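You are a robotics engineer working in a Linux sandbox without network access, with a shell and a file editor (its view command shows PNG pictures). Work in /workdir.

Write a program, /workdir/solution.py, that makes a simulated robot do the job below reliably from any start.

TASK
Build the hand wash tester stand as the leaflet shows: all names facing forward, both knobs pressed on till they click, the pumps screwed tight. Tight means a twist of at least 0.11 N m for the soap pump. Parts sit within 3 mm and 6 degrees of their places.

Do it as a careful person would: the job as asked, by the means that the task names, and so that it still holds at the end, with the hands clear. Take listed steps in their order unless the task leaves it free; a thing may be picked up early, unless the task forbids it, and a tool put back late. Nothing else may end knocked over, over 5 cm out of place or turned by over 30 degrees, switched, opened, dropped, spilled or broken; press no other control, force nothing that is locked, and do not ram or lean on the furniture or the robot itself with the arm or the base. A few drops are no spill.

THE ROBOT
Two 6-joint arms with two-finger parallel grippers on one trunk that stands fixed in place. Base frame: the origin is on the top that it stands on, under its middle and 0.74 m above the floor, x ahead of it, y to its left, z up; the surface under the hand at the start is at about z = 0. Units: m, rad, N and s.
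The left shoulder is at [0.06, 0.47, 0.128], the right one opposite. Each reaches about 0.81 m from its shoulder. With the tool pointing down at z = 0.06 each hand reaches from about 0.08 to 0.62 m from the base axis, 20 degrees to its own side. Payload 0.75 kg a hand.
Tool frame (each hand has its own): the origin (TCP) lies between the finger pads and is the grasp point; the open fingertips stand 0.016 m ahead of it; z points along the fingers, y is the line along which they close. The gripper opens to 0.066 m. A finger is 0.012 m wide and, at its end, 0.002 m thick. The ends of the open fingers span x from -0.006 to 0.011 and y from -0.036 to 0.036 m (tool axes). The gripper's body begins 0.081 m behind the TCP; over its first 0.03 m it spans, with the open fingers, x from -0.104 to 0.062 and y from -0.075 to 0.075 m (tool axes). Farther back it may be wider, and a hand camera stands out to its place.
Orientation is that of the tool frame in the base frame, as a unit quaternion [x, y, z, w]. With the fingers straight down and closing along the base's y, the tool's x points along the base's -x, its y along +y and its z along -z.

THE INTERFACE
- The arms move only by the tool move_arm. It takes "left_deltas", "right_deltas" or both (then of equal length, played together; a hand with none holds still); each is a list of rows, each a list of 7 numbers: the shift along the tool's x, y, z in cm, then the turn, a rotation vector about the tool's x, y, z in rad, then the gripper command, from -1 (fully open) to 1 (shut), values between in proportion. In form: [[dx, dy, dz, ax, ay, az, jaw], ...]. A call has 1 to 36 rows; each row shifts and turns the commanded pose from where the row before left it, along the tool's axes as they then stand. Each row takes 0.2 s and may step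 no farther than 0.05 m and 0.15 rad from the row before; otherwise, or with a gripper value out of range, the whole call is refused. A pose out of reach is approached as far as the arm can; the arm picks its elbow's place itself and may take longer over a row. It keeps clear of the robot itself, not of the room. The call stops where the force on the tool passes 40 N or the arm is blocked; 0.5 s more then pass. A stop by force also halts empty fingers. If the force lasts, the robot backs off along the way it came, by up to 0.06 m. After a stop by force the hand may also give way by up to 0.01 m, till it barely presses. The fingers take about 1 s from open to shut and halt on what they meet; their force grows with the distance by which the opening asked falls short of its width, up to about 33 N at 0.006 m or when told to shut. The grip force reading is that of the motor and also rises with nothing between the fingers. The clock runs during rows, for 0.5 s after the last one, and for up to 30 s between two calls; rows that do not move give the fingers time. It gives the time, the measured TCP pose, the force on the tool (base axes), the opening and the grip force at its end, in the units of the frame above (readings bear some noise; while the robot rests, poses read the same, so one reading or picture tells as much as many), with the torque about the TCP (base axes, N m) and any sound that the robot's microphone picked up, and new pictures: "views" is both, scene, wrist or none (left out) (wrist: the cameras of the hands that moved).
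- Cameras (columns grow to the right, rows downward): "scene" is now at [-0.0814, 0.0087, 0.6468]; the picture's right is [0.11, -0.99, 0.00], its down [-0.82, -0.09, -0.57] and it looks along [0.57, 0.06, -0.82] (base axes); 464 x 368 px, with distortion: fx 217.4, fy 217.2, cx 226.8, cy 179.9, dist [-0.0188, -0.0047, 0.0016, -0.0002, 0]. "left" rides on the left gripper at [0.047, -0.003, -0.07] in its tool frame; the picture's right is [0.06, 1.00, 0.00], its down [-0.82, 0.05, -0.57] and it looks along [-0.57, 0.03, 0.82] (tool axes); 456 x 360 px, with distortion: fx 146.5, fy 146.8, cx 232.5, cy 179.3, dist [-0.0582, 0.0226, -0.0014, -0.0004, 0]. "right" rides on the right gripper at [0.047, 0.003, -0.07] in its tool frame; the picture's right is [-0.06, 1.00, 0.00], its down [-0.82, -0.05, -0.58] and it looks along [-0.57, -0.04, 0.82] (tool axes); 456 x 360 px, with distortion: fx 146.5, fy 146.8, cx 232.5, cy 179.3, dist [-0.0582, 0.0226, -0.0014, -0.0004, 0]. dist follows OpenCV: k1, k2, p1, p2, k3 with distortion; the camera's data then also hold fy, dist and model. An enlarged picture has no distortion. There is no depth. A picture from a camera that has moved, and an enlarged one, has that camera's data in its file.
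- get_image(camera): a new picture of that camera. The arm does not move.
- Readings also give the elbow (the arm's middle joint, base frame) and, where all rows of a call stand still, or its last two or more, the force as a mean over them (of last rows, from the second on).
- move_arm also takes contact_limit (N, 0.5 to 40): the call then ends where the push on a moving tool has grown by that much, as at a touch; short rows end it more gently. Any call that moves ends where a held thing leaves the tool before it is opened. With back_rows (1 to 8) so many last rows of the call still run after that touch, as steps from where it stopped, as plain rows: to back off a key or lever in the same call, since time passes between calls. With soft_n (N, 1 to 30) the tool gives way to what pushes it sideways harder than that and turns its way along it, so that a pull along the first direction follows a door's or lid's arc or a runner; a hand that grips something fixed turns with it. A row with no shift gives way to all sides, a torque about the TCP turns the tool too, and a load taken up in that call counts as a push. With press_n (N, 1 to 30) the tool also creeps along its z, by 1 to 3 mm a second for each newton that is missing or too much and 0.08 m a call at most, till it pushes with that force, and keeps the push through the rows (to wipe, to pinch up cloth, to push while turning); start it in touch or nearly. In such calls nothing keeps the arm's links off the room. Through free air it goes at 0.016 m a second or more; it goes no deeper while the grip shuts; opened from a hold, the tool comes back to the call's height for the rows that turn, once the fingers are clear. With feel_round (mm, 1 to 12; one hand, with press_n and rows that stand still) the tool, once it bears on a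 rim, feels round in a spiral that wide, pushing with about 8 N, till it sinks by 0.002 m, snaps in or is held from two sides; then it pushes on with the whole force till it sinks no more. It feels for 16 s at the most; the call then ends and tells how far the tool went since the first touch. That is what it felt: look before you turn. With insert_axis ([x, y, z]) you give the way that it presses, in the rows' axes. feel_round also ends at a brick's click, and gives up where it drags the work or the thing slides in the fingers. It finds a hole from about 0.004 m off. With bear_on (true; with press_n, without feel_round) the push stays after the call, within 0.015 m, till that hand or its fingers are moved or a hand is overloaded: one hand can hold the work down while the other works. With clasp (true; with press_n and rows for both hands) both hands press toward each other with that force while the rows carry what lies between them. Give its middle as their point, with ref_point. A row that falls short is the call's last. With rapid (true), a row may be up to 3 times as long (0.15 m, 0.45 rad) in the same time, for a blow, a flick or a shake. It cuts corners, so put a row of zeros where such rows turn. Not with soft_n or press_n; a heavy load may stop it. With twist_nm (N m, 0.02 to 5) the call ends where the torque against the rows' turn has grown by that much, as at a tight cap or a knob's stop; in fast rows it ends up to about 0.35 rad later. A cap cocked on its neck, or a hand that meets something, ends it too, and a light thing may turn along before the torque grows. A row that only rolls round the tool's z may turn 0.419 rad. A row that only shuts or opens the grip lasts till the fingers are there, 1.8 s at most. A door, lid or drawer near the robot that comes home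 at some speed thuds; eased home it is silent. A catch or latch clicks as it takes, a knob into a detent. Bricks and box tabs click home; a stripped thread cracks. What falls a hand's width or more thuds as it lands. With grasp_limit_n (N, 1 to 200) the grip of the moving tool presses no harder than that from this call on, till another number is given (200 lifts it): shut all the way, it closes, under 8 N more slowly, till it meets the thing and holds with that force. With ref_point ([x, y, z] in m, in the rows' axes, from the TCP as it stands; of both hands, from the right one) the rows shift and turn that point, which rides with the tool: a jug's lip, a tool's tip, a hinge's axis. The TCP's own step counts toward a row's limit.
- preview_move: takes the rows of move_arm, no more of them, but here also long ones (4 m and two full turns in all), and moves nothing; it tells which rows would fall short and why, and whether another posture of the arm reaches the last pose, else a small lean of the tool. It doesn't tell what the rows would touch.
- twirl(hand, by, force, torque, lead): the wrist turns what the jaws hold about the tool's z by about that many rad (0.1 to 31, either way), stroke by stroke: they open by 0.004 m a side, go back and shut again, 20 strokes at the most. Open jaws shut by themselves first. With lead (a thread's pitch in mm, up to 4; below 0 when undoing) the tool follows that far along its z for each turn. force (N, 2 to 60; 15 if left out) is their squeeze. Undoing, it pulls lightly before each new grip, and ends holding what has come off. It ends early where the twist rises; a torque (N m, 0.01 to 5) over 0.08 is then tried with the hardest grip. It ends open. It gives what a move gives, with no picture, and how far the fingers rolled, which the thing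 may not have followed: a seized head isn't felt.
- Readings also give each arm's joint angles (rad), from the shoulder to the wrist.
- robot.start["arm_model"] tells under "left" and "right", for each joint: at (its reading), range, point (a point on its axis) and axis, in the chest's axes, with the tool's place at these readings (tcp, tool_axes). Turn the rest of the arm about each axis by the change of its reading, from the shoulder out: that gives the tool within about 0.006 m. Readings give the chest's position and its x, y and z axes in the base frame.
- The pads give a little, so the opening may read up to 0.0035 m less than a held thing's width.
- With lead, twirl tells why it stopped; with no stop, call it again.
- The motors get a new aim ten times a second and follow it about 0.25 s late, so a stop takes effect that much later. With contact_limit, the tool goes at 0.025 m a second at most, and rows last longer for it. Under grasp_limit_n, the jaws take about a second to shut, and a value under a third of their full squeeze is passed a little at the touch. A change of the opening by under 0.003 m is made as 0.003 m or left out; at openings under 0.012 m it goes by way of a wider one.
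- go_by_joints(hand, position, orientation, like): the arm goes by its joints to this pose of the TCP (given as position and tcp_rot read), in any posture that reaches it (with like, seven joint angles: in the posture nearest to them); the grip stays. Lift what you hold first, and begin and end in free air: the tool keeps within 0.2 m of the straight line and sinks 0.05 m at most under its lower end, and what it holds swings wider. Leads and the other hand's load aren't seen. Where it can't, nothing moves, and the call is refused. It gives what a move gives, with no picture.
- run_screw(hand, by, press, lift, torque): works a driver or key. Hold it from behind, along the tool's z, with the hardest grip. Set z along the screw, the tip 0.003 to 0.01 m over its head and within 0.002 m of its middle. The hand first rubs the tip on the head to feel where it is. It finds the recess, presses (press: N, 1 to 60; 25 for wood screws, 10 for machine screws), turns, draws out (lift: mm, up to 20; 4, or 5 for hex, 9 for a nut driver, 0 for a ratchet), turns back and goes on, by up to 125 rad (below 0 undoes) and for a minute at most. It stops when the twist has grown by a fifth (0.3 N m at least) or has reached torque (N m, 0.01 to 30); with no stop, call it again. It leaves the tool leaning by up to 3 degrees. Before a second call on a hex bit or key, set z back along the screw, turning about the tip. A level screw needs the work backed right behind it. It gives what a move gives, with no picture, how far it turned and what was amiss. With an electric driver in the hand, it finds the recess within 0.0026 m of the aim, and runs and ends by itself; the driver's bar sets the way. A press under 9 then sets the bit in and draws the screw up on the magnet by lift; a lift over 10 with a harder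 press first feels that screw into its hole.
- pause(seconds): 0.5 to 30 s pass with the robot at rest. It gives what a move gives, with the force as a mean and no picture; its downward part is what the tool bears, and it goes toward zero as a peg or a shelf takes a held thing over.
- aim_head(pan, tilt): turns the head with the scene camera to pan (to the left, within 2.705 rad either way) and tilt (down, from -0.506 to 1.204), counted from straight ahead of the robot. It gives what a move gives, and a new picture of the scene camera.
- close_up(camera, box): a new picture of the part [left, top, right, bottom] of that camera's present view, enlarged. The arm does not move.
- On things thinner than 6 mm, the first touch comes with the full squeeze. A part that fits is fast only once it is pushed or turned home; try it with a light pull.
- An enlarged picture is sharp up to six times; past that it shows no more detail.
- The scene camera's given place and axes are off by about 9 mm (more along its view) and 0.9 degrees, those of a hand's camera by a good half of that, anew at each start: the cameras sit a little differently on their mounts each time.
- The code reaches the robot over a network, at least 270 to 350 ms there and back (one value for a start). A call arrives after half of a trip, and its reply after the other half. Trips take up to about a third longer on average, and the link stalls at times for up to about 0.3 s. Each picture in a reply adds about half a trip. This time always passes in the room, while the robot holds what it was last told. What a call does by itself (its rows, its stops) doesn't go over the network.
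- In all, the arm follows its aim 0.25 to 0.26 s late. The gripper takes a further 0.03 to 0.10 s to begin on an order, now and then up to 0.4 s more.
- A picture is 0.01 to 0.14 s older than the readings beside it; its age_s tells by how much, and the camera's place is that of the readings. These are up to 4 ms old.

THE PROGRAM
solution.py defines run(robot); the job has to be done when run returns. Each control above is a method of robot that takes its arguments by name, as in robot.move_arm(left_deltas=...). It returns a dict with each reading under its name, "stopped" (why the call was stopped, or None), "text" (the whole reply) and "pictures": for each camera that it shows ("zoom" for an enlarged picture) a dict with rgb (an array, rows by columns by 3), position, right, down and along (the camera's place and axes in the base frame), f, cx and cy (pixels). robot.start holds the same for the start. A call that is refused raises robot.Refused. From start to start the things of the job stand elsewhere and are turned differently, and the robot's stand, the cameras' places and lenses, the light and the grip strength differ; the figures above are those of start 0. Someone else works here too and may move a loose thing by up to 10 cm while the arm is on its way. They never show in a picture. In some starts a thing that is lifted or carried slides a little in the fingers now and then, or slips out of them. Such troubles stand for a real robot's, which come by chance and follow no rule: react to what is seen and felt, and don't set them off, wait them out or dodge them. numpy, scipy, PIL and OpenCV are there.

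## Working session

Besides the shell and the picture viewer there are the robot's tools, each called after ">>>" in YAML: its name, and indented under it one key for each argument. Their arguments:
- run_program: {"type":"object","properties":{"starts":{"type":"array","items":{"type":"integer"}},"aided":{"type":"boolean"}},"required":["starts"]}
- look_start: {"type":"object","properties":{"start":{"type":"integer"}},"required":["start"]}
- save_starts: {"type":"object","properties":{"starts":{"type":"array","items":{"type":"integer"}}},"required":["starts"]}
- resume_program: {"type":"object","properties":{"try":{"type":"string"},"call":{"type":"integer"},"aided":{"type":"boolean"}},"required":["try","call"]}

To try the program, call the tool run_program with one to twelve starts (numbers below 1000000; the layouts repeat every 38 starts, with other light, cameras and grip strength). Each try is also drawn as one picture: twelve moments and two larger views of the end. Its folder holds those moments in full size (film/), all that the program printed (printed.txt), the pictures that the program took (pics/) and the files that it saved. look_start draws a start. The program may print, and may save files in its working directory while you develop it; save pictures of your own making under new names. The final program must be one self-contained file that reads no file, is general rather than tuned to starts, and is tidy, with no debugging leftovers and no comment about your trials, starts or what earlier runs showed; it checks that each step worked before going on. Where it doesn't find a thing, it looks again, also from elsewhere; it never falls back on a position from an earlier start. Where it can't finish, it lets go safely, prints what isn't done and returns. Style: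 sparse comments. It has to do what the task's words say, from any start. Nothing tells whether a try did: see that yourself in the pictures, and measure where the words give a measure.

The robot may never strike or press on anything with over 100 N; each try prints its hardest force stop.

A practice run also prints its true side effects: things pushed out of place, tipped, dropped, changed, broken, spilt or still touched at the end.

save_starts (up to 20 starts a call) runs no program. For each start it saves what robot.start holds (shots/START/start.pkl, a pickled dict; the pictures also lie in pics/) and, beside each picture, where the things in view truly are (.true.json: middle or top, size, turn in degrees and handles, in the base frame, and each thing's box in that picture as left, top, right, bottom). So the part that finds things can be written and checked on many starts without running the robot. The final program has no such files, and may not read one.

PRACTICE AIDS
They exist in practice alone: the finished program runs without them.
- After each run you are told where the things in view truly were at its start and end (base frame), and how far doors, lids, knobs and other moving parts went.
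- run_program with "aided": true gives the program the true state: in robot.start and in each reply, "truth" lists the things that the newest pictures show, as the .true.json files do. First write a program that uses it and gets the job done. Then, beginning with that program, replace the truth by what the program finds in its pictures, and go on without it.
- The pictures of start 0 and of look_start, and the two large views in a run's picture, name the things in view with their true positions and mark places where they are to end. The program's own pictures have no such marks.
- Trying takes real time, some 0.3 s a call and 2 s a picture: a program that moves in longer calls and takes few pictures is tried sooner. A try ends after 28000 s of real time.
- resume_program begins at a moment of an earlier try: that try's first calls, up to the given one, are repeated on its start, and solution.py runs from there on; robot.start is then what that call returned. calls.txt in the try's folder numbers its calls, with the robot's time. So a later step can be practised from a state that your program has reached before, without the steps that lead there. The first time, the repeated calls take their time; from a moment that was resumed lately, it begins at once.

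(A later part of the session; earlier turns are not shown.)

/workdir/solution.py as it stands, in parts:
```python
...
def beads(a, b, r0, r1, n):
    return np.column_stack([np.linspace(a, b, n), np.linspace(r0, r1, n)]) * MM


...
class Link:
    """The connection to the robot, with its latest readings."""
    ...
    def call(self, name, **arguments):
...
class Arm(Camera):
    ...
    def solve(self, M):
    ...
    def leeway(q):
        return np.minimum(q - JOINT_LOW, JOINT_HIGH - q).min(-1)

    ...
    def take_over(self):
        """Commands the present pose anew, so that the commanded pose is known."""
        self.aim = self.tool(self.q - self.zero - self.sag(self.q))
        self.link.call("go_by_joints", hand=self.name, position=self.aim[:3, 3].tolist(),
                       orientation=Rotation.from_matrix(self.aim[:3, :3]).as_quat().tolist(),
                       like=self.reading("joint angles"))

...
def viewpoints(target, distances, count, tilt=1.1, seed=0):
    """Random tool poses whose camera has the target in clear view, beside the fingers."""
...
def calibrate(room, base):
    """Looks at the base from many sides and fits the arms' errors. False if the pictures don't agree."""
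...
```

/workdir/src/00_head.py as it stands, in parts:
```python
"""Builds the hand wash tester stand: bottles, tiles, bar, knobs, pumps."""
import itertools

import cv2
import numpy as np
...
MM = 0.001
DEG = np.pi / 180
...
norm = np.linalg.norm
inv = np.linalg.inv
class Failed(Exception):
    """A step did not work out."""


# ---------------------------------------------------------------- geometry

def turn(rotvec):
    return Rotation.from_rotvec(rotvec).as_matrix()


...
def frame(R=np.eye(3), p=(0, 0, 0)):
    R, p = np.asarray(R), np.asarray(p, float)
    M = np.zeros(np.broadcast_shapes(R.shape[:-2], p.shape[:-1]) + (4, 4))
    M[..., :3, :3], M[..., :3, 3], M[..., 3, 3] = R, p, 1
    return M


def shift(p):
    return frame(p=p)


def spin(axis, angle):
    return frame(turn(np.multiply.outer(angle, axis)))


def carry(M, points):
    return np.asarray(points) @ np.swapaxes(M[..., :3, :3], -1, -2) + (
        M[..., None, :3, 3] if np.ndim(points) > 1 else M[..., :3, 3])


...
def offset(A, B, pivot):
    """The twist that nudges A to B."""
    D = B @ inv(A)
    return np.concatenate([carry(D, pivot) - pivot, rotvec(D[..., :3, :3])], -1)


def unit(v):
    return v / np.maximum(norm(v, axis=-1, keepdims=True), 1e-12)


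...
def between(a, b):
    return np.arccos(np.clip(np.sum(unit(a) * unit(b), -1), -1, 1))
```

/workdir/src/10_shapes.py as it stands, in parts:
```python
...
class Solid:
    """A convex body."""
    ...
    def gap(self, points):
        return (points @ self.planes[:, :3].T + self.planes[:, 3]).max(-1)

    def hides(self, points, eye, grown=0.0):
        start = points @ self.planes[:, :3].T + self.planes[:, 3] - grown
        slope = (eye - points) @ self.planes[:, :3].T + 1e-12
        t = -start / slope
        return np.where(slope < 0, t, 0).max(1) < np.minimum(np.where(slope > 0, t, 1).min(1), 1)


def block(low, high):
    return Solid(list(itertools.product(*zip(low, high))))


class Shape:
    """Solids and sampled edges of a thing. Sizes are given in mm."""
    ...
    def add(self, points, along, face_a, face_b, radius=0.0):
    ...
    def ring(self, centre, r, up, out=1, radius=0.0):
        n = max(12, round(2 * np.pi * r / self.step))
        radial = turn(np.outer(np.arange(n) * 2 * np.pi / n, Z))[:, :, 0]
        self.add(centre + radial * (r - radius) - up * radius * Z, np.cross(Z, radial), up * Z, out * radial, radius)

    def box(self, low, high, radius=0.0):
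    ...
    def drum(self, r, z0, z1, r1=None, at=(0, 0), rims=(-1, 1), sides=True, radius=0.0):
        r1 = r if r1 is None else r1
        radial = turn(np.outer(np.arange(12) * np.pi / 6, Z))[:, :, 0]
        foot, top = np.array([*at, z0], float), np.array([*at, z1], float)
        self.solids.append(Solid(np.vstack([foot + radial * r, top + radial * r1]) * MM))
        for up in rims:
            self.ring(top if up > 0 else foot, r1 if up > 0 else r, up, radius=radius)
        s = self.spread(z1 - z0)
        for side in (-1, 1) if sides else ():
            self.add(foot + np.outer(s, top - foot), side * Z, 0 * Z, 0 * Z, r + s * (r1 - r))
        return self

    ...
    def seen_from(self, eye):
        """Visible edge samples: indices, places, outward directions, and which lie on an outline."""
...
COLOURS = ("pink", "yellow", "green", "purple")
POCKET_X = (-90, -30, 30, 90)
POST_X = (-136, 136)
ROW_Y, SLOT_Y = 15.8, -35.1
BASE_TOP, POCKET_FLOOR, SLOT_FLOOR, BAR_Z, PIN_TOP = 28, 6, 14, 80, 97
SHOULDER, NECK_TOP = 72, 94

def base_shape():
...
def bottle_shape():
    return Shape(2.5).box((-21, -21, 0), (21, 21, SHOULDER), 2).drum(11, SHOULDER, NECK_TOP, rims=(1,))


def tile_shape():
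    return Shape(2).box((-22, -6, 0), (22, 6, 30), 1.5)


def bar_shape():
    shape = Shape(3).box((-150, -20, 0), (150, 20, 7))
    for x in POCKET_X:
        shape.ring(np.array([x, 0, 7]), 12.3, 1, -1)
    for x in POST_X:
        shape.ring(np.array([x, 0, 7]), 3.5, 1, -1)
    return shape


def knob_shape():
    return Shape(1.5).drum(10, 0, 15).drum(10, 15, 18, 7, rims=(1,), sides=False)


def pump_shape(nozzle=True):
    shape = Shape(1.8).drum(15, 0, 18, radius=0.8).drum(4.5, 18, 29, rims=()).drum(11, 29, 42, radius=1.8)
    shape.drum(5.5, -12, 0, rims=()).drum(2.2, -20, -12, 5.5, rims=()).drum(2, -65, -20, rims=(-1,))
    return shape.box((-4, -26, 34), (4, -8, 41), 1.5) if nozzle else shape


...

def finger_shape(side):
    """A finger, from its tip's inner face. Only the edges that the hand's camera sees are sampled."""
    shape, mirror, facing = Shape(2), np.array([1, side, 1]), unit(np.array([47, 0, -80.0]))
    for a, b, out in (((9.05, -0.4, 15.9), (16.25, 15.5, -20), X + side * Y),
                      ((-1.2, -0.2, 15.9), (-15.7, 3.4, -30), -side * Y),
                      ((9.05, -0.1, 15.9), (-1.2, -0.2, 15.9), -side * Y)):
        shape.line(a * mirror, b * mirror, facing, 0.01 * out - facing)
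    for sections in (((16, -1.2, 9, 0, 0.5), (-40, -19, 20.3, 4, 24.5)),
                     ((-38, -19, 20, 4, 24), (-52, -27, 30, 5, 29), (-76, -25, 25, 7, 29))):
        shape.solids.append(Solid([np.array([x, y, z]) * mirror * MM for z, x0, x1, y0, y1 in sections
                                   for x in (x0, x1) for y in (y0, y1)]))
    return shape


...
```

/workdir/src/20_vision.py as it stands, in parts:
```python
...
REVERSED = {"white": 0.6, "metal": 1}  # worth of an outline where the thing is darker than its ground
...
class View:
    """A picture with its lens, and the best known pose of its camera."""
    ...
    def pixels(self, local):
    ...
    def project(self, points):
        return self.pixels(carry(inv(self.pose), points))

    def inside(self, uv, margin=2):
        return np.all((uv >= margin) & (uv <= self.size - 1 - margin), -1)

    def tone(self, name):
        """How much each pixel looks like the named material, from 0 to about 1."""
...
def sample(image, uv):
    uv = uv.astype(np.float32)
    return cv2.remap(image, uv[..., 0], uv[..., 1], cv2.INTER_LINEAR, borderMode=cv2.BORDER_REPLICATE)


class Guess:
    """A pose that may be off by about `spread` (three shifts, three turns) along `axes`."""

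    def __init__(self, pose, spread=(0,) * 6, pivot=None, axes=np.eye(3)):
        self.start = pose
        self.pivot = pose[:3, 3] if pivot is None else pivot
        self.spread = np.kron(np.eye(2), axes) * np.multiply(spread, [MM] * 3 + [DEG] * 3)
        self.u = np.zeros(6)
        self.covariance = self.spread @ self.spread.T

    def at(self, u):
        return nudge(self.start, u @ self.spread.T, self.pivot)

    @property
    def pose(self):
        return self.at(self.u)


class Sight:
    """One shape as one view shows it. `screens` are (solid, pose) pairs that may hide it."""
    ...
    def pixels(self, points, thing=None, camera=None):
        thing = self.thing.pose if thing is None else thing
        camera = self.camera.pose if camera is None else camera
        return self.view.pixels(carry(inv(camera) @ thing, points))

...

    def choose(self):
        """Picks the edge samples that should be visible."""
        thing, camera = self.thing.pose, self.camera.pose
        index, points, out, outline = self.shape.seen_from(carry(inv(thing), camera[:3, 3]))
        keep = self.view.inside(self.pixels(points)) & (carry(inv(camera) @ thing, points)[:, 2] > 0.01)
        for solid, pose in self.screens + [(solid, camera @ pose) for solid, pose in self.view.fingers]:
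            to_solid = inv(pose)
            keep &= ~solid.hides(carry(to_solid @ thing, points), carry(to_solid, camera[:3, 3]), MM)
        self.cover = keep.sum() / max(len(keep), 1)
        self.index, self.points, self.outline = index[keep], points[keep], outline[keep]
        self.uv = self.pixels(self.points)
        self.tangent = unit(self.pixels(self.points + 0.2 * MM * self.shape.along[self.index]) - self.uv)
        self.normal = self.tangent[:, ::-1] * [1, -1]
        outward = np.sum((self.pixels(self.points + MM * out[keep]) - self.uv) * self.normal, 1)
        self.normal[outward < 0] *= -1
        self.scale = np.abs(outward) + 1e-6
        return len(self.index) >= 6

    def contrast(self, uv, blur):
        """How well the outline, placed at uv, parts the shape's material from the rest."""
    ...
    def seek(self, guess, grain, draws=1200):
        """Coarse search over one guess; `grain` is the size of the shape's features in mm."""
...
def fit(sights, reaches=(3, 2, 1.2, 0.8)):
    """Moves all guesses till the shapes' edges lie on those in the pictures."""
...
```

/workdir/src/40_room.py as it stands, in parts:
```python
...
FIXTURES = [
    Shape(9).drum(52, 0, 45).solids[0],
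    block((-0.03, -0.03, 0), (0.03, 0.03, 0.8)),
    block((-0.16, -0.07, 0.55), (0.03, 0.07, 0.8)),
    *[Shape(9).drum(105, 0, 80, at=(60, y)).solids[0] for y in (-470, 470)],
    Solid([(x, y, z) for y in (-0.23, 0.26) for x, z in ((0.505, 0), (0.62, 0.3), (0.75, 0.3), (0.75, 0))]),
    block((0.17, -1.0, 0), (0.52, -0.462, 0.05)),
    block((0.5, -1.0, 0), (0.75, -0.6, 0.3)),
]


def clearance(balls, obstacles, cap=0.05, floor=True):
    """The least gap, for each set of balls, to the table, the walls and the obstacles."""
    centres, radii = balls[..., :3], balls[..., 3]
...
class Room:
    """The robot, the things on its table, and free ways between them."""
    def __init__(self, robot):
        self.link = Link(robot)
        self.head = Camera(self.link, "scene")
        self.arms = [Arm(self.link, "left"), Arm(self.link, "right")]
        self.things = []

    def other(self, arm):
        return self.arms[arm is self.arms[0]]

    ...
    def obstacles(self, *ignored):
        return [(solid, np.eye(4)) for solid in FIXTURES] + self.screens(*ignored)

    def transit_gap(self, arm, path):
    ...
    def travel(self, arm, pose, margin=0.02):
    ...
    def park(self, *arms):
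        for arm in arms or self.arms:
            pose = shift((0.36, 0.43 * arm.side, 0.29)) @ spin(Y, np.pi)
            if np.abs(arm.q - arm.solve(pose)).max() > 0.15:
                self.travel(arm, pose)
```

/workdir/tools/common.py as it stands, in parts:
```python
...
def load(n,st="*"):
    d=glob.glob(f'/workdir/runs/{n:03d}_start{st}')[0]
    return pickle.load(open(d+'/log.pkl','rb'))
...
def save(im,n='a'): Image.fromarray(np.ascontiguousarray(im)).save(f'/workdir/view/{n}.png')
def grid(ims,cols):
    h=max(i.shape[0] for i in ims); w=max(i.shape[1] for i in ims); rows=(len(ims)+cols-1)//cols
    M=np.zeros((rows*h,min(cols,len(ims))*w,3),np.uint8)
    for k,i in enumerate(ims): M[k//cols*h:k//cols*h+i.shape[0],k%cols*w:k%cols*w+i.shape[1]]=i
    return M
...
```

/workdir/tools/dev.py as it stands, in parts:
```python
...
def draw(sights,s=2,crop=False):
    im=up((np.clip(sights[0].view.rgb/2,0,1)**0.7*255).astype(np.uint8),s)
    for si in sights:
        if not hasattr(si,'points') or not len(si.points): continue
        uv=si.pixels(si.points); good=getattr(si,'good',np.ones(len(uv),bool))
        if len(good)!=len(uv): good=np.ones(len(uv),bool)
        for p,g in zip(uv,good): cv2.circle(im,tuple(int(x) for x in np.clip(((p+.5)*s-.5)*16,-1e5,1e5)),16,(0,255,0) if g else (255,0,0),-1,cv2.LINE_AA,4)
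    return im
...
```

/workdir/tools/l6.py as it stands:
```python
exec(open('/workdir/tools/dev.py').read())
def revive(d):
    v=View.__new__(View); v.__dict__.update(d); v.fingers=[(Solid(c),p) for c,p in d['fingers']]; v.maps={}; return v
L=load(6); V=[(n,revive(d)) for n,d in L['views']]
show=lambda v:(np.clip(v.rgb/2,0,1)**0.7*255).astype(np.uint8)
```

```bash
cd /workdir; python - <<'E'
p='src/00_head.py'; s=open(p).read()
s=s.replace("import itertools\n","import itertools\nfrom functools import lru_cache\n")
s=s.rstrip('\n')+'''


def circle(n):
    return np.arange(n) * 2 * np.pi / n


def levelled(M):
    """The nearest pose that stands flat on the table."""
    return shift(M[:3, 3] * [1, 1, 0]) @ spin(Z, np.arctan2(M[1, 0] - M[0, 1], M[0, 0] + M[1, 1]))


'''
open(p,'w').write(s)
p='src/10_shapes.py'; s=open(p).read()
s=s.replace("turn(np.outer(np.arange(n) * 2 * np.pi / n, Z))[:, :, 0]","spin(Z, circle(n))[:, :3, 0]").replace("turn(np.outer(np.arange(12) * np.pi / 6, Z))[:, :, 0]","spin(Z, circle(12))[:, :3, 0]")
s=s.replace('''    @property
    def corners''','''    def join(self, other, pose):
        R = pose[:3, :3].T
        self.add(carry(pose, other.points) / MM, other.along @ R, other.face_a @ R, other.face_b @ R, other.radius / MM)
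        self.owner[-len(other.owner):] = other.owner + len(self.solids)
        self.solids += [Solid(carry(pose, solid.corners)) for solid in other.solids]
        return self

    @property
    def corners''')
s=s.replace("= 28, 6, 14, 80, 97","= 28, 8, 16, 78.3, 97").replace("SHOULDER, NECK_TOP = 72, 94","SHOULDER, NECK_TOP, BAR_THICKNESS, REST_TOP, HOLDER_TOP = 70, 94, 7, 12, 73.5")
s=s.replace("drum(11, SHOULDER, NECK_TOP, rims=(1,))","drum(11, SHOULDER, NECK_TOP, rims=(1,), radius=2.5)")
a=s.index("def bar_shape"); b=s.index("def knob_shape")
s=s[:a]+'''def bar_shape():
    shape = Shape(3).box((-150, -20, 0), (150, 20, BAR_THICKNESS))
    for x in POCKET_X + POST_X:
        shape.ring(np.array([x, 0, BAR_THICKNESS]), 12.3 if x in POCKET_X else 3.5, 1, -1)
    return shape


def rest_shape():
    return Shape(4).box((-65, -33, 0), (-53, 33, REST_TOP)).box((53, -33, 0), (65, 33, REST_TOP))


'''+s[b:]
a=s.index("def pump_shape"); b=s.index("def finger_shape")
s=s[:a]+'''@lru_cache(None)
def pump_shape(nozzle=None):
    """A pump from its collar's lower rim, with the nozzle turned by so many rad from the front."""
    shape = Shape(1.8).drum(15, 0, 17, radius=0.8).drum(4.5, 17, 29, rims=()).drum(11, 29, 41.3, radius=2.4)
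    shape.drum(5.5, -13, 0, rims=()).drum(2.2, -22, -13, 5.5, rims=()).drum(2, -65.3, -22, rims=(-1,), radius=1)
    if nozzle is not None:
        shape.join(Shape(1.5).box((-4, -26, 33.5), (4, -9, 40.5), 1.5), spin(Z, nozzle))
    return shape


def holder_shape():
    return Shape(4).box((-55.5, -55.5, 0), (55.5, 55.5, HOLDER_TOP))


def leaflet_shape():
    shape = Shape(8).join(Shape(8).box((0, -210, 0), (2, 210, 297)), spin(Y, 32 * DEG))
    shape.solids.append(Solid([(x, y, z) for y in (-0.2, 0.2) for x, z in ((0.01, 0), (0.16, 0.24), (0.23, 0))]))
    return shape


'''+s[b:]
open(p,'w').write(s)

p='src/20_vision.py'; s=open(p).read()
s=s.replace('''    def choose(self):
        """Picks the edge samples that should be visible."""
        thing, camera = self.thing.pose, self.camera.pose
        index, points, out, outline = self.shape.seen_from(carry(inv(thing), camera[:3, 3]))
        keep = self.view.inside(self.pixels(points)) & (carry(inv(camera) @ thing, points)[:, 2] > 0.01)
        for solid, pose in self.screens + [(solid, camera @ pose) for solid, pose in self.view.fingers]:
            to_solid = inv(pose)
            keep &= ~solid.hides(carry(to_solid @ thing, points), carry(to_solid, camera[:3, 3]), MM)
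''','''    def shows(self, points):
        thing, camera = self.thing.pose, self.camera.pose
        screens = self.screens + [(solid, camera @ pose) for solid, pose in self.view.fingers]
        return (self.view.inside(self.pixels(points)) & (carry(inv(camera) @ thing, points)[:, 2] > 0.01)
                & ~hidden(carry(thing, points), camera[:3, 3], screens))

    def choose(self):
        """Picks the edge samples that should be visible."""
        index, points, out, outline = self.shape.seen_from(carry(inv(self.thing.pose), self.camera.pose[:3, 3]))
        keep = self.shows(points)
''')
s=s.replace('''class Guess:''','''def hidden(points, eyes, screens):
    """Which lines of sight are cut by one of the (solid, pose) pairs."""
    points, eyes = np.broadcast_arrays(np.atleast_2d(points), eyes)
    rays, cut = unit(eyes - points), np.zeros(len(points), bool)
    for solid, pose in screens:
        to_centre = carry(pose, solid.centre) - points
        near = np.sum(to_centre ** 2, 1) - np.sum(to_centre * rays, 1) ** 2 < (solid.radius + MM) ** 2
        if near.any():
            cut[near] |= solid.hides(carry(inv(pose), points[near]), carry(inv(pose), eyes[near]), MM)
    return cut


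class Guess:''')
open(p,'w').write(s)

p='src/40_room.py'; s=open(p).read()
s=s.replace("""    Solid([(x, y, z) for y in (-0.23, 0.26) for x, z in ((0.505, 0), (0.62, 0.3), (0.75, 0.3), (0.75, 0))]),
""","")
s=s.replace("""    block((0.5, -1.0, 0), (0.75, -0.6, 0.3)),
]
""","""    block((0.5, -1.0, 0), (0.75, -0.6, 0.3)),
]
UNSEEN = [block((0, -0.45, 0), (0.7, 0.5, 0.11)),
          Solid([(x, y, z) for y in (-0.3, 0.33) for x, z in ((0.49, 0), (0.64, 0.28), (0.75, 0.28), (0.75, 0))])]
TABLE = np.array([(0.02, -0.47), (0.68, 0.52)])
""")
s=s.replace("        self.things = []\n","        self.things, self.unseen = make_things(), UNSEEN\n        self.base = self.things[0]\n")
s=s.replace("for solid in FIXTURES] +","for solid in FIXTURES + self.unseen] +")
s=s.replace("""    def other(self""","""    def all(self, kind):
        return [thing for thing in self.things if thing.kind is kind]

    def other(self""")
open(p,'w').write(s)
E
cat > src/35_things.py <<'E'
# ---------------------------------------------------------------- the things of the job

class Kind:
    """A sort of thing. Sizes are in mm.

    grain: size of the features that it is found by; sides: how often it repeats in a turn (0: round);
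    tilts: the angles that it can rest at; faces: the turns that change nothing but the place of its name;
    name_zone: half width, y, lower and upper end of the name.
    """

    def __init__(self, name, shape, tone, grain, sides, tilts=(0,), faces=(np.eye(4),), name_zone=None):
        self.name, self.shape, self.tone, self.grain, self.sides = name, shape, tone, grain, sides
        self.faces, self.name_zone = np.array(faces), name_zone
        self.middle = (shape.corners.min(0) + shape.corners.max(0)) / 2
        self.radius = norm(shape.corners - self.middle, axis=1).max()
        self.rests = [self.resting(spin(X, tilt * DEG)) for tilt in tilts]

    def resting(self, attitude):
        return shift(-np.append(carry(attitude, self.middle)[:2], carry(attitude, self.shape.corners)[:, 2].min())) @ attitude

    def handled(self, height, depth, widths, standoff, entry, hover, balls):
        """Held at `height`, `depth` ahead of the TCP. It sinks `entry` into its place, coming from `hover` above."""
        self.hold, self.standoff, self.entry, self.hover = height * MM * Z, standoff * MM, entry * MM, hover * MM
        self.balls = balls
        lean, side = (a.ravel() for a in np.meshgrid(circle(36), circle(4 if self.sides else 16)))
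        self.grasps = shift(np.array([3.5, 0, depth]) * MM) @ spin(Y, np.pi + lean) @ spin(Z, side) @ shift(-self.hold)
        self.widths = np.where(np.abs(np.sin(side)) > 0.7, *widths) * MM
        return self


def cage(half_x, half_y, z0, z1, r, n):
    return np.vstack([beads((x, y, z0), (x, y, z1), r, r, n) for x in (-half_x, half_x) for y in {-half_y, half_y}])


BASE = Kind("base", base_shape(), "wood", 6, 1)
HOLDER = Kind("pump holder", holder_shape(), "wood", 6, 4)
LEAFLET = Kind("leaflet", leaflet_shape(), "white", 15, 1)
BAR_REST = Kind("bar rest", rest_shape(), "wood", 4, 2)
BAR = Kind("bar", bar_shape(), "metal", 4, 2, faces=spin(Z, circle(2))).handled(
    3.5, 10, (300, 40), 55, 17, 40, np.vstack([beads((-144, y, 3.5), (144, y, 3.5), 8, 8, 20) for y in (-13, 13)]))
BOTTLE = Kind("bottle", bottle_shape(), None, 5, 4, (0, 90), spin(Z, circle(4)), (13, -21, 38, 62)).handled(
    56, 5, (42, 42), 75, 20, 45, np.vstack([cage(12, 12, 11, 60, 13, 5), beads((0, 0, 83), (0, 0, 83), 14, 14, 1)]))
TILE = Kind("tile", tile_shape(), None, 3, 2, (0, 90),
            [flip @ half for flip in (np.eye(4), shift(0.03 * Z) @ spin(Y, np.pi)) for half in spin(Z, circle(2))],
            (11, -6, 15, 22)).handled(23, 8, (44, 12), 50, 12, 35, np.vstack([cage(x, 0, 6, 24, 8, 3) for x in (5, 16)]))
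KNOB = Kind("knob", knob_shape(), "black", 3, 0, (0, 90, 180)).handled(
    10, 10, (20, 20), 50, 12, 35, beads((0, 0, 9), (0, 0, 9), 13, 13, 1))
PUMP = Kind("pump", pump_shape(), "white", 3, 0, (100, 86)).handled(
    8.5, 8, (30, 30), 60, 10, 90, np.vstack([beads((0, 0, -63), (0, 0, -8), 4, 7, 8), beads((0, 0, 8), (0, 0, 33), 17, 26, 2)]))


class Thing:
    def __init__(self, kind, colour=None, seat=None):
        self.kind, self.tone, self.name = kind, colour or kind.tone, f"{colour} {kind.name}" if colour else kind.name
        self.seat = seat
        self.pose = self.nozzle = None
        self.rest, self.crooked = kind.rests[0], False
        self.placed = False
        self.evidence = np.zeros(len(kind.faces))

    @property
    def shape(self):
        return self.kind.shape if self.nozzle is None else pump_shape(self.nozzle)

    @property
    def middle(self):
        return carry(self.pose, self.kind.middle)

    @property
    def corners(self):
        return carry(self.pose, self.shape.corners)

    @property
    def front_known(self):
        return not self.kind.name_zone or np.diff(np.sort(self.evidence))[-1] >= 1

    def settled(self):
        """Its pose, put back exactly on what it rests on."""
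        return self.pose if self.crooked else shift(self.middle * [1, 1, 0]) @ frame(
            levelled(self.pose @ inv(self.rest))[:3, :3]) @ self.rest


def seat(x, y, z):
    return shift(np.array([x, y, z]) * MM)


def make_things():
    return ([Thing(kind) for kind in (BASE, LEAFLET, HOLDER, BAR_REST)] + [Thing(BAR, seat=seat(0, ROW_Y, BAR_Z))]
            + [Thing(BOTTLE, colour, seat(x, ROW_Y, POCKET_FLOOR)) for colour, x in zip(COLOURS, POCKET_X)]
            + [Thing(TILE, colour, seat(x, SLOT_Y, SLOT_FLOOR)) for colour, x in zip(COLOURS, POCKET_X)]
            + [Thing(KNOB) for _ in POST_X] + [Thing(PUMP) for _ in POCKET_X])


E
cat > src/60_search.py <<'E'
# ---------------------------------------------------------------- finding things

def table_grid(step):
    axes = [np.linspace(low, high, 2 * int((high - low) / step) + 3)[1::2] for low, high in TABLE.T]
    return np.array([(x, y, 0) for x in axes[0] for y in axes[1]])


def sweep(view, thing, rest, centre, radius):
    """For each turn of a thing that rests near `centre`, its best (score, pose) by its outline."""
    kind, eye = thing.kind, view.pose[:3, 3]
    cell, level = kind.grain / 2 * MM, carry(rest, kind.middle)[2]

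    def flat(points):
        xy = eye + (points - eye) * (level - eye[2]) / np.minimum(points[:, 2:] - eye[2], -0.05) - centre
        return (xy[:, 0] + 1j * xy[:, 1]) / cell

    def channels(z, polar=1.0, plain=1.0):
        doubled = z * z / (np.abs(z) + 1e-9)
        return np.stack([polar * z.real, polar * z.imag, plain * doubled.real, plain * doubled.imag], -1).astype(np.float32)

    sides = kind.sides if abs(rest[2, 2]) > 0.9 else 1
    reach = norm(carry(rest, kind.shape.corners)[:, :2], axis=1).max()
    yaws = circle(int(2 * np.pi * reach / cell / 4 / sides) + 1) / sides if sides else np.zeros(1)
    outlines = []
    for pose in shift(centre) @ spin(Z, yaws) @ rest:
        index, points, out, outline = kind.shape.seen_from(carry(inv(pose), eye))
        at, ahead, outside = (flat(carry(pose, (points + MM * d)[outline])) for d in (0, kind.shape.along[index], out))
        normal = 1j * (ahead - at) / (np.abs(ahead - at) + 1e-9)
        outlines.append((pose, at, normal * np.sign((normal.conj() * (outside - at)).real)))
    half, slack = int(max(np.abs(at).max() for _, at, _ in outlines)) + 2, int(radius / cell) + 1
    x, y = np.mgrid[-half - slack:half + slack + 1, -half - slack:half + slack + 1] * cell
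    uv = view.project(centre + np.stack([x, y, 0 * x + level], -1))
    image = sample(view.tone(thing.tone), uv)
    fall = -ndimage.gaussian_filter(image, 1.3, (1, 0)) - 1j * ndimage.gaussian_filter(image, 1.3, (0, 1))
    plain = (1 + REVERSED.get(thing.tone, -1)) / 2
    field = channels(fall / (np.abs(fall) + 0.06 - 0.04 * plain) * view.inside(uv), 1 - plain, plain)
    found = []
    for pose, at, normal in outlines:
        template = np.zeros((2 * half + 1, 2 * half + 1, 4), np.float32)
        np.add.at(template, (np.rint(at.real).astype(int) + half, np.rint(at.imag).astype(int) + half), channels(normal))
        _, score, _, (j, i) = cv2.minMaxLoc(cv2.matchTemplate(field, template, cv2.TM_CCORR))
        found.append((score / len(at), shift(cell * np.array([i - slack, j - slack, 0])) @ pose))
    return found


def candidates(room, view, thing):
    """Where in a view the thing might be: (score, pose, rest)."""
    kind, holder = thing.kind, room.all(HOLDER)[0]
    if (kind, thing.tone) not in view.maps:
        places = []
        for rest in [shift(REST_TOP * MM * Z)] * (kind is BAR) + kind.rests:
            height = np.ptp(carry(rest, kind.shape.points)[:, 2])
            radius = np.clip(1.6 * kind.grain * MM * view.pose[2, 3] / height, 0.025, 0.12)
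            spread = np.random.default_rng(0).uniform(-1, 1, (1, 1500, 3)) * [1, 1, 0] * (radius + 0.005)
            for centre in table_grid(2 * radius):
                uv = view.project(centre + carry(rest, kind.middle) + spread)
                likely = view.inside(uv) & ((sample(view.tone(thing.tone), uv) > 0.5) | (thing.tone in REVERSED))
                if likely.any() and between(centre - view.pose[:3, 3], -Z) < 1.05:
                    places.append((rest, centre, radius))
        if kind is PUMP and holder.pose is not None and view.inside(view.project(holder.middle), -60):
            places.append((shift(HOLDER_TOP * MM * Z), holder.middle * [1, 1, 0], 0.055))
        view.maps[kind, thing.tone] = [(score, pose, place[0]) for place in places
                                       for score, pose in sweep(view, thing, *place) if score > 0.17]
    return view.maps[kind, thing.tone]


def lumps(kind, pose):
    """Points well inside a thing."""
    return carry(pose, np.vstack([(s.centre + s.corners[::max(len(s.corners) // 8, 1)]) / 2 for s in kind.shape.solids]))


def sight_of(room, thing, view, slack):
    """Fits a resting thing that may be `slack` mm off. The sight's `quality` tells how well it fits."""
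    kind, pose = thing.kind, thing.settled()
    middle = carry(pose, kind.middle)
    turning = slack * MM / kind.radius / DEG * bool(kind.sides or abs(pose[2, 2]) < 0.9)
    tipping = (5, 5) if thing.crooked else (4 if kind is PUMP else 0.4, 0.4)
    guess = Guess(pose, (slack, slack, 1 + 0.3 * tipping[0], *tipping, turning), middle, levelled(pose)[:3, :3])
    sight = Sight(view, thing.shape, thing.tone, guess, screens=room.screens(thing, *room.all(BAR_REST)))
    sight.seek(guess, kind.grain, 800)
    fit([sight])
    sight.quality = sight.share * min(sight.cover / 0.5, sight.count / 20, 1)
    inner = lumps(kind, np.eye(4))[:8]
    inner = inner[sight.shows(inner)]
    if thing.tone not in REVERSED:
        sight.quality *= min(np.sum(sample(sight.tone, sight.pixels(inner)[None])) / len(inner) / 0.4, 1) if len(inner) else 0
    return sight


def read_name(thing, sight):
    """Adds to the evidence on which face bears the name: print is rough, a blank face is smooth."""
    half, y, low, high = thing.kind.name_zone
    z, x = np.mgrid[low:high:0.5, -half:half:0.5]
    for k, face in enumerate(thing.kind.faces):
        points = carry(face, np.stack([x, 0 * x + y, z], -1) * MM)
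        pose, uv = sight.thing.pose @ face, sight.pixels(points)
        facing = -unit(sight.camera.pose[:3, 3] - carry(sight.thing.pose, points.mean((0, 1)))) @ pose[:3, 1]
        sharpness = abs(np.linalg.det([uv[0, 2] - uv[0, 0], uv[2, 0] - uv[0, 0]])) / norm(uv[2, 0] - uv[0, 0])
        if facing > 0.25 and sharpness > 0.6 and sight.shows(points[::3, ::3].reshape(-1, 3)).all():
            shade = sample(sight.view.rgb.mean(2), uv)
            print_ = ndimage.gaussian_filter(shade, (2.5, 1)) - ndimage.gaussian_filter(shade, (2.5, 3.5))
            rough = np.sqrt(np.median(print_ ** 2)) / shade.mean()
            LOG.append(("face", thing.name, pose, facing, sharpness, rough, shade))  # note(
            thing.evidence[k] += np.clip(np.log(rough / 0.018), -1, 1.5) * min(2.5 * facing * sharpness, 2)


def find_nozzle(thing, sight):
    scores = {}
    for angle in circle(36):
        trial = Sight(sight.view, pump_shape(angle), "white", sight.thing, sight.camera, sight.screens)
        if carry(sight.thing.pose, trial.shape.solids[-1].corners)[:, 2].min() > -0.004 and trial.choose():
            scores[angle] = (trial.contrast(trial.uv[None], max(0.8 * np.median(trial.scale), 0.8))[0] - 0.3) * trial.outline.sum()
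    thing.nozzle = max(scores, key=scores.get, default=None)


def measure(room, thing, view, slack=3, needed=0.6):
    """Updates a thing from a view, if it is about where it was."""
    sight = sight_of(room, thing, view, slack)
    note("measure", thing.name, sight.quality, sight.cover, offset(thing.pose, sight.thing.pose, thing.middle) / U6, show=[sight])
    if sight.quality < needed:
        return False
    thing.pose = sight.thing.pose
    if thing.kind.name_zone:
        read_name(thing, sight)
    if thing.kind is PUMP:
        find_nozzle(thing, sight)
    return True


def spot(room, thing, camera, views):
    """Finds a thing in views from where the camera now is, and confirms it in a close-up."""
    kind, others = thing.kind, room.screens(thing, *room.all(BAR_REST))
    solids = others + [(solid, np.eye(4)) for solid in FIXTURES]
    options = sorted(((*c, view) for view in views for c in candidates(room, view, thing)), key=lambda c: -c[0])
    tried, fits = [], []
    for score, pose, rest, view in options:
        inner = lumps(kind, pose)
        if len(tried) >= 8 or any(norm(inner[:, None] - t, axis=2).min(1).max() < 0.3 * kind.radius and
                                  (kind is not BASE or norm(inner[0] - t[0]) < 0.05) for t in tried):
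            continue
        if (any(solid.gap(carry(inv(at), inner)).min() < 0 for solid, at in solids)
                or hidden(inner, view.pose[:3, 3], others).mean() > 0.7):
            continue
        tried.append(inner)
        trial = Thing(kind, thing.tone)
        trial.pose, trial.rest, trial.crooked = pose, rest, kind is PUMP and rest[2, 2] > 0.9
        sight = sight_of(room, trial, view, kind.grain)
        trial.pose = sight.thing.pose
        fits.append((sight.quality + score, sight.quality, trial))
    note("spot", thing.name, [(round(float(a - b), 2), round(float(b), 2)) for a, b, _ in fits])
    for _, quality, trial in sorted(fits, key=lambda f: -f[0])[:2]:
        thing.pose, thing.rest, thing.crooked, thing.nozzle = trial.pose, trial.rest, trial.crooked, None
        thing.evidence = -10.0 * ((trial.pose @ kind.faces)[:, 2, 2] < -0.5)
        if quality > 0.45 and measure(room, thing, camera.shoot(thing.corners), 2):
            return True
    thing.pose = None
    return False


def survey(room, things):
    """Looks for things all over the table with the scene camera."""
    room.park()
    xs, ys = ((0.02, 0.3), (0.28, 0.68)), ((-0.48, -0.14), (-0.17, 0.17), (0.14, 0.52))
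    views = [room.head.shoot(np.array(list(itertools.product(x, y, (0, 0.05)))), 0) for x in xs for y in ys]
    for thing in things:
        thing.pose = None
    for thing in things:
        spot(room, thing, room.head, views)
    LOG.append(("survey", views))  # note(


def best_viewpoint(room, target, distances, worth, seed=0):
    """The arm and the free pose from which its camera sees the target, by the worth of the camera's place."""
    poses, options = viewpoints(target, distances, 1500, seed=seed), []
    for arm in room.arms:
        q, eyes = arm.solve(poses), (poses @ arm.mount)[:, :3, 3]
        merit = np.where((arm.leeway(q) > 0.05) & (poses[:, 2, 3] > 0.1), worth(eyes), -9)
        merit -= 0.04 * np.abs(q - arm.q).max(1) + 0.2 * np.maximum(np.abs(q[:, 3]) - 1.2, 0)
        best = np.argsort(-merit)[:120]
        best = best[(merit[best] > -5) & (room.transit_gap(arm, q[best]) > 0.03)]
        options += [(merit[k], arm, poses[k]) for k in best[:1]]
    if not options:
        raise Failed("no hand can get a view of that place")
    return max(options, key=lambda option: option[0])[1:]


def visit(room, arm, pose):
    room.park(room.other(arm))
    room.travel(arm, pose)


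def explore(room, things, looks):
    """Searches with the hands' cameras, first where the scene camera can't see."""
    points = table_grid(0.02) + 0.01 * Z
    points = points[clearance(np.append(points, 0 * points[:, :1], 1)[:, None], room.obstacles(), floor=False) > 0.008]
    need = 0.03 + hidden(points, room.head.eye()[:3, 3], room.screens())
    need *= np.min([norm(points - arm.shoulder, axis=1) for arm in room.arms], 0) < 0.68
    close = norm(points[:, None] - points, axis=2) < 0.09
    for look in range(looks):
        missing = [thing for thing in things if thing.pose is None]
        if not missing:
            return
        zone = close[np.argmax(close @ need)]
        target = np.average(points[zone], 0, need[zone] + 1e-9)
        try:
            arm, pose = best_viewpoint(room, target, (0.25, 0.33), lambda eyes: unit(eyes - target)[:, 2], look)
            visit(room, arm, pose)
            view = arm.shoot(points[zone], 25)
            for thing in missing:
                spot(room, thing, arm, [view])
            need[view.inside(view.project(points), 20) & ~hidden(points, view.pose[:3, 3], room.screens())] *= 0.1
        except Failed as failure:
            print(failure)
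        need[zone] *= 0.4


def find_front(room, thing):
    """Looks at the faces that may bear the name."""
    for look in range(3):
        if thing.front_known:
            return
        faces = (thing.pose @ thing.kind.faces)[thing.evidence > thing.evidence.max() - 1]
        half, y, low, _ = np.array(thing.kind.name_zone) * MM

        def worth(eyes):
            clear = [~np.any([hidden(carry(face, [x, y, low]), eyes, room.screens(thing)) for x in (-half, half)], 0)
                     * np.clip(-4 * unit(eyes - carry(face, [0, y, low])) @ face[:3, 1] - 1.2, 0, 1) for face in faces]
            return np.minimum(np.sum(clear, 0), len(faces) - 1)

        arm, pose = best_viewpoint(room, thing.middle, (0.17, 0.4), worth, look)
        visit(room, arm, pose)
        if not measure(room, thing, arm.shoot(thing.corners)):
            raise Lost(thing)


def find_base(room):
    """Finds the leaflet and the base with the scene camera alone."""
    leaflet = room.all(LEAFLET)[0]
    view = room.head.shoot()
    guess = Guess(shift(0.52 * X), (15, 50, 0, 0, 0, 3))
    sight = Sight(view, LEAFLET.shape, "white", guess)
    sight.reversed = -1
    sight.seek(guess, LEAFLET.grain, 3000)
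    fit([sight], (8, 5))
    note("leaflet", sight.share, guess.pose[:3, 3] * 1000, show=[sight])
    leaflet.pose = guess.pose
    return spot(room, room.base, room.head, [view])


E
cat >> src/00_head.py <<'E'
E
python - <<'E'
p='/workdir/src/00_head.py'; s=open(p).read()
s=s.replace('''    """A step did not work out."""
''','''    """A step did not work out."""


class Lost(Failed):
    def __init__(self, thing):
        super().__init__(f"the {thing.name} isn't where it was")
        thing.pose = None
''')
open(p,'w').write(s)
E
cat > exp/debug.py <<'E'
import pickle, time, os
np.set_printoptions(precision=2,suppress=True,linewidth=220)
U6=np.array([MM]*3+[DEG]*3)
LOG=[]; _out=open('debug.txt','w'); _now=[0,0]; TRUTH={}; _n=[0]; _t0=time.time()
def note(*a,show=None):
    tag=''
    if show:
        _n[0]+=1; tag='#%d'%_n[0]; im=(np.clip(show[0].view.rgb/2,0,1)**0.7*255).astype(np.uint8)
        for si in show:
            if not len(getattr(si,'points',[])): continue
            uv=si.pixels(si.points); good=getattr(si,'good',[])
            if len(good)!=len(uv): good=np.ones(len(uv),bool)
            for p,g in zip(uv,good): cv2.circle(im,tuple(int(x) for x in np.clip(p*16,-1e5,1e5)),9,(0,255,0) if g else (255,0,0),-1,cv2.LINE_AA,4)
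        cv2.putText(im,tag+' '+' '.join(x for x in a if isinstance(x,str)),(2,12),0,.45,(255,255,0))
        os.makedirs('fits',exist_ok=True); cv2.imwrite('fits/%03d.jpg'%_n[0],im[...,::-1],[1,93])
    print('[%d %.0fs]'%tuple(_now)+tag,*[round(float(x),3) if isinstance(x,(float,np.floating)) else x for x in a],file=_out,flush=True)
_call=Link.call
def _logged(self,name,**k):
    _now[0]+=1
    r=_call(self,name,**k); _now[1]=self.state['time_s']
    if 'truth' in r: TRUTH['now']=r['truth']; TRUTH.setdefault('all',{}).update({(t['name'],*t['centre']):t for t in r['truth']})
    extra=[l for l in r['text'].split('\n') if not l.startswith(('left_','right_','chest','head pan','time_s','left joints allow','right joints allow')) and 'times; it has' not in l and l.strip()]
    if extra and name not in('get_image','go_by_joints','aim_head'): note('   >>',name,{a:b for a,b in k.items() if 'deltas' not in a},' | '.join(extra))
    return r
Link.call=_logged
def frozen(x):
    if isinstance(x,View): return dict(x.__dict__,rgb=x.rgb.astype(np.float16),fingers=[(s.corners,p) for s,p in x.fingers],maps={})
    return type(x)(frozen(y) for y in x) if isinstance(x,(list,tuple)) else x
def dump(room):
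    pickle.dump(dict(log=frozen(LOG),truth=list(TRUTH.get('all',{}).values()),things=[(t.name,t.pose,t.evidence) for t in room.things]),open('log.pkl','wb'))
    note('real time',time.time()-_t0,'cpu',time.process_time())
E
cat > exp/e6.py <<'E'
def run(robot):
    room=Room(robot)
    for a in room.arms: a.take_over()
    room.park()
    room.head.wide=View(room.link.call('aim_head',pan=0,tilt=1.0)['pictures']['scene'])
    assert find_base(room)
    room.base.pose=levelled(room.base.pose)
    print(calibrate(room,room.base))
    b=room.base.pose; find_base(room); room.base.pose=b
    loose=[t for t in room.things[2:] if t.kind is not BAR_REST]
    try:
        survey(room,loose); room.unseen=[]
        explore(room,loose,5)
        for t in loose:
            if t.pose is not None: find_front(room,t)
    finally: dump(room)
    print([t.name for t in loose if t.pose is None],[t.name for t in loose if not t.front_known])
E
cat src/*.py exp/debug.py exp/e6.py > solution.py
cat > /tmp/a.py <<'E'
exec(open('/workdir/tools/l6.py').read())
import os; os.makedirs('/tmp/w',exist_ok=True); os.chdir('/tmp/w'); exec(open('/workdir/exp/debug.py').read())
class R: start=pickle.load(open('/workdir/shots/4/start.pkl','rb'))
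room=Room(R); vs=[v for n,v in V[:6]]
class C:
    def shoot(s,P): return max(vs,key=lambda v:min(v.project(P).min(),(v.size-v.project(P)).min()))
room.things[1].pose=shift((.52,.02,0))
for t in room.things:
    if t.kind not in (LEAFLET,BAR_REST):
        t0=time.time(); ok=spot(room,t,C(),vs); print(t.name,ok,t.middle*1000 if ok else '',t.evidence,'%.1fs'%(time.time()-t0))
E
python /tmp/a.py; cut -c1-170 /tmp/w/debug.txt
```

```text
base True [326.18   9.99  48.78] [-0.] 16.1s
pump holder True [ 389.62 -260.23   39.71] [-0.] 1.5s
bar True [454.28 -30.03  15.94] [-0. -0.] 33.4s
pink bottle True [515.42 273.11  46.65] [-0.   -0.   -0.   -1.31] 1.4s
yellow bottle True [593.08 386.34  46.59] [-0.   -0.   -0.   -1.84] 1.6s
green bottle False  [-0. -0. -0. -0.] 1.7s
purple bottle True [403.83 224.25  46.63] [-0.   -0.   -0.71  0.38] 1.7s
pink tile True [285.48 234.14  14.94] [ -0.  -0. -10. -10.] 1.8s
yellow tile True [142.58 235.29  14.87] [ -0.52  -0.   -10.48 -10.  ] 1.6s
green tile True [139.14 134.27  14.96] [ -0.  -0. -10. -10.] 2.2s
purple tile True [122.22  24.11  14.86] [ -0.  -0. -10. -10.] 2.0s
knob True [207.97  45.76   8.88] [-10.] 3.1s
knob True [ 194.11 -194.29    8.89] [-10.] 0.3s
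pump True [218.83 -97.43  19.92] [-0.] 38.0s
pump True [ 235.41 -247.2    20.07] [-0.] 0.6s
pump True [ 391.57 -377.17   19.91] [-0.] 0.6s
pump True [ 462.88 -373.71   19.94] [-0.] 0.6s
[0 0s] spot base [(0.64, 1.0), (0.44, 0.72), (0.44, 0.43), (0.29, 0.65), (0.28, 0.23), (0.25, 0.42), (0.22, 0.26), (0.2, 0.29)]
[0 0s]#1 measure base 0.997 0.893 [-0.01  0.01  0.01 -0.01 -0.   -0.01]
[0 0s] spot pump holder [(0.73, 0.99), (0.37, 0.54), (0.33, 0.37), (0.33, 0.15), (0.29, 0.21), (0.29, 0.24), (0.22, 0.14), (0.21, 0.16)]
[0 0s]#2 measure pump holder 0.986 1.0 [-0.05  0.03  0.06 -0.    0.   -0.  ]
[0 0s] spot bar [(0.76, 1.0), (0.37, 0.43), (0.34, 0.42), (0.34, 0.34), (0.34, 0.78), (0.33, 0.54), (0.31, 0.82), (0.31, 0.37)]
[0 0s]#3 measure bar 0.997 1.0 [-0.05 -0.    0.06  0.04  0.01  0.03]
[0 0s] spot pink bottle [(0.71, 0.79), (0.49, 0.27), (0.45, 0.22), (0.45, 0.26), (0.44, 0.35), (0.41, 0.22), (0.38, 0.13), (0.37, 0.29)]
[0 0s]#4 measure pink bottle 0.785 1.0 [ 0.03  0.02 -0.03 -0.   -0.01  0.1 ]
[0 0s] spot yellow bottle [(0.76, 0.89), (0.68, 0.43), (0.66, 0.65), (0.52, 0.67), (0.52, 0.61), (0.42, 0.88), (0.41, 0.5), (0.38, 0.43)]
[0 0s]#5 measure yellow bottle 0.886 1.0 [-0.01 -0.02  0.01 -0.    0.   -0.05]
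[0 0s] spot green bottle [(0.75, 0.57), (0.68, 0.42), (0.55, 0.31), (0.51, 0.42), (0.37, 0.32), (0.36, 0.61), (0.35, 0.19), (0.34, 0.25)]
[0 0s]#6 measure green bottle 0.574 1.0 [-0.01 -0.01  0.01  0.    0.01 -0.07]
[0 0s] spot purple bottle [(0.71, 0.73), (0.48, 0.25), (0.46, 0.34), (0.41, 0.25), (0.39, 0.15), (0.37, 0.25), (0.36, 0.28), (0.35, 0.16)]
[0 0s]#7 measure purple bottle 0.737 1.0 [ 0.01  0.06 -0.04 -0.01  0.   -0.52]
[0 0s] spot pink tile [(0.79, 1.0), (0.34, 0.32), (0.33, 0.24), (0.33, 0.15), (0.3, 1.0), (0.29, 0.17), (0.28, 0.19), (0.28, 0.05)]
[0 0s]#8 measure pink tile 1.0 1.0 [-0.03 -0.02  0.04 -0.    0.    0.02]
[0 0s] spot yellow tile [(0.76, 1.0), (0.41, 0.21), (0.41, 0.04), (0.36, 0.38), (0.33, 1.0), (0.33, 1.0), (0.29, 0.05), (0.28, 0.17)]
[0 0s]#9 measure yellow tile 1.0 1.0 [-0.05 -0.04  0.1  -0.    0.    0.1 ]
[0 0s] spot green tile [(0.77, 1.0), (0.57, 0.59), (0.55, 0.54), (0.54, 0.55), (0.53, 0.49), (0.52, 0.39), (0.52, 0.17), (0.48, 0.29)]
[0 0s]#10 measure green tile 1.0 1.0 [ 0.    0.   -0.    0.   -0.    0.04]
[0 0s] spot purple tile [(0.76, 0.97), (0.42, 0.34), (0.37, 0.19), (0.37, 0.39), (0.34, 0.13), (0.27, 0.26), (0.27, 0.24), (0.26, 0.28)]
[0 0s]#11 measure purple tile 0.987 1.0 [-0.   -0.01  0.02  0.    0.01  0.13]
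[0 0s] spot knob [(0.84, 1.0), (0.83, 1.0), (0.83, 1.0), (0.83, 1.0), (0.81, 0.88), (0.8, 0.86), (0.79, 0.79), (0.79, 0.79)]
[0 0s]#12 measure knob 1.0 1.0 [-0. -0.  0. -0.  0. -0.]
[0 0s] spot knob [(0.83, 1.0), (0.83, 1.0), (0.81, 0.88), (0.8, 0.86), (0.79, 0.88), (0.76, 0.7), (0.75, 0.62), (0.75, 0.62)]
[0 0s]#13 measure knob 1.0 1.0 [-0.01  0.    0.01 -0.    0.   -0.  ]
[0 0s] spot pump [(0.58, 0.72), (0.55, 0.78), (0.52, 0.82), (0.52, 0.93), (0.48, 0.85), (0.47, 0.88), (0.41, 0.54), (0.4, 0.71)]
[0 0s]#14 measure pump 0.914 1.0 [ 0.05 -0.09 -0.13 -0.4   0.06 -0.2 ]
[0 0s] spot pump [(0.55, 0.78), (0.52, 0.82), (0.48, 0.85), (0.47, 0.88), (0.41, 0.54), (0.4, 0.71), (0.4, 0.47), (0.39, 0.47)]
[0 0s]#15 measure pump 0.877 1.0 [-0.08  0.07  0.16 -0.    0.04 -0.02]
[0 0s] spot pump [(0.55, 0.78), (0.52, 0.82), (0.41, 0.54), (0.4, 0.71), (0.4, 0.47), (0.39, 0.47), (0.38, 0.34), (0.38, 0.24)]
[0 0s]#16 measure pump 0.812 1.0 [-0.15  0.18  0.28 -0.   -0.13  0.1 ]
[0 0s] spot pump [(0.41, 0.54), (0.4, 0.72), (0.4, 0.47), (0.39, 0.47), (0.38, 0.34), (0.38, 0.24), (0.37, 0.37), (0.36, 0.46)]
[0 0s]#17 measure pump 0.725 0.727 [-0.21  0.15  0.24 -0.09  0.13 -0.21]
```

```bash
cd /workdir; cat > /tmp/b.py <<'E'
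exec(open('/workdir/tools/l6.py').read())
ims=[]
for c,(x,y,yaw) in dict(pink=(515,273,-123),green=(366,386,-39),purple=(404,224,-23)).items():
    v=V[5][1]; g=Guess(shift((x*MM,y*MM,0))@spin(Z,yaw*DEG),(3,3,1,.4,.4,3)); s=Sight(v,BOTTLE.shape,c,g); s.seek(g,3); fit([s]); u=v.project(carry(g.pose,BOTTLE.middle)).astype(int)
    cr=lambda im,k:im[max(u[1]-45,0)*k:(u[1]+45)*k,max(u[0]-45,0)*k:(u[0]+45)*k]
    ims+=[cr(draw([s],3),3),cr(up(np.dstack([(v.tone(c)*255).astype(np.uint8)]*3),3),3)]; print(s.share,s.weight[s.outline].mean())
save(grid(ims,6))
E
python /tmp/b.py
```

```text
0.7851239669421488 0.8644132580885218
0.907563025210084 1.0
0.7899159663865546 0.8760795013493851
```

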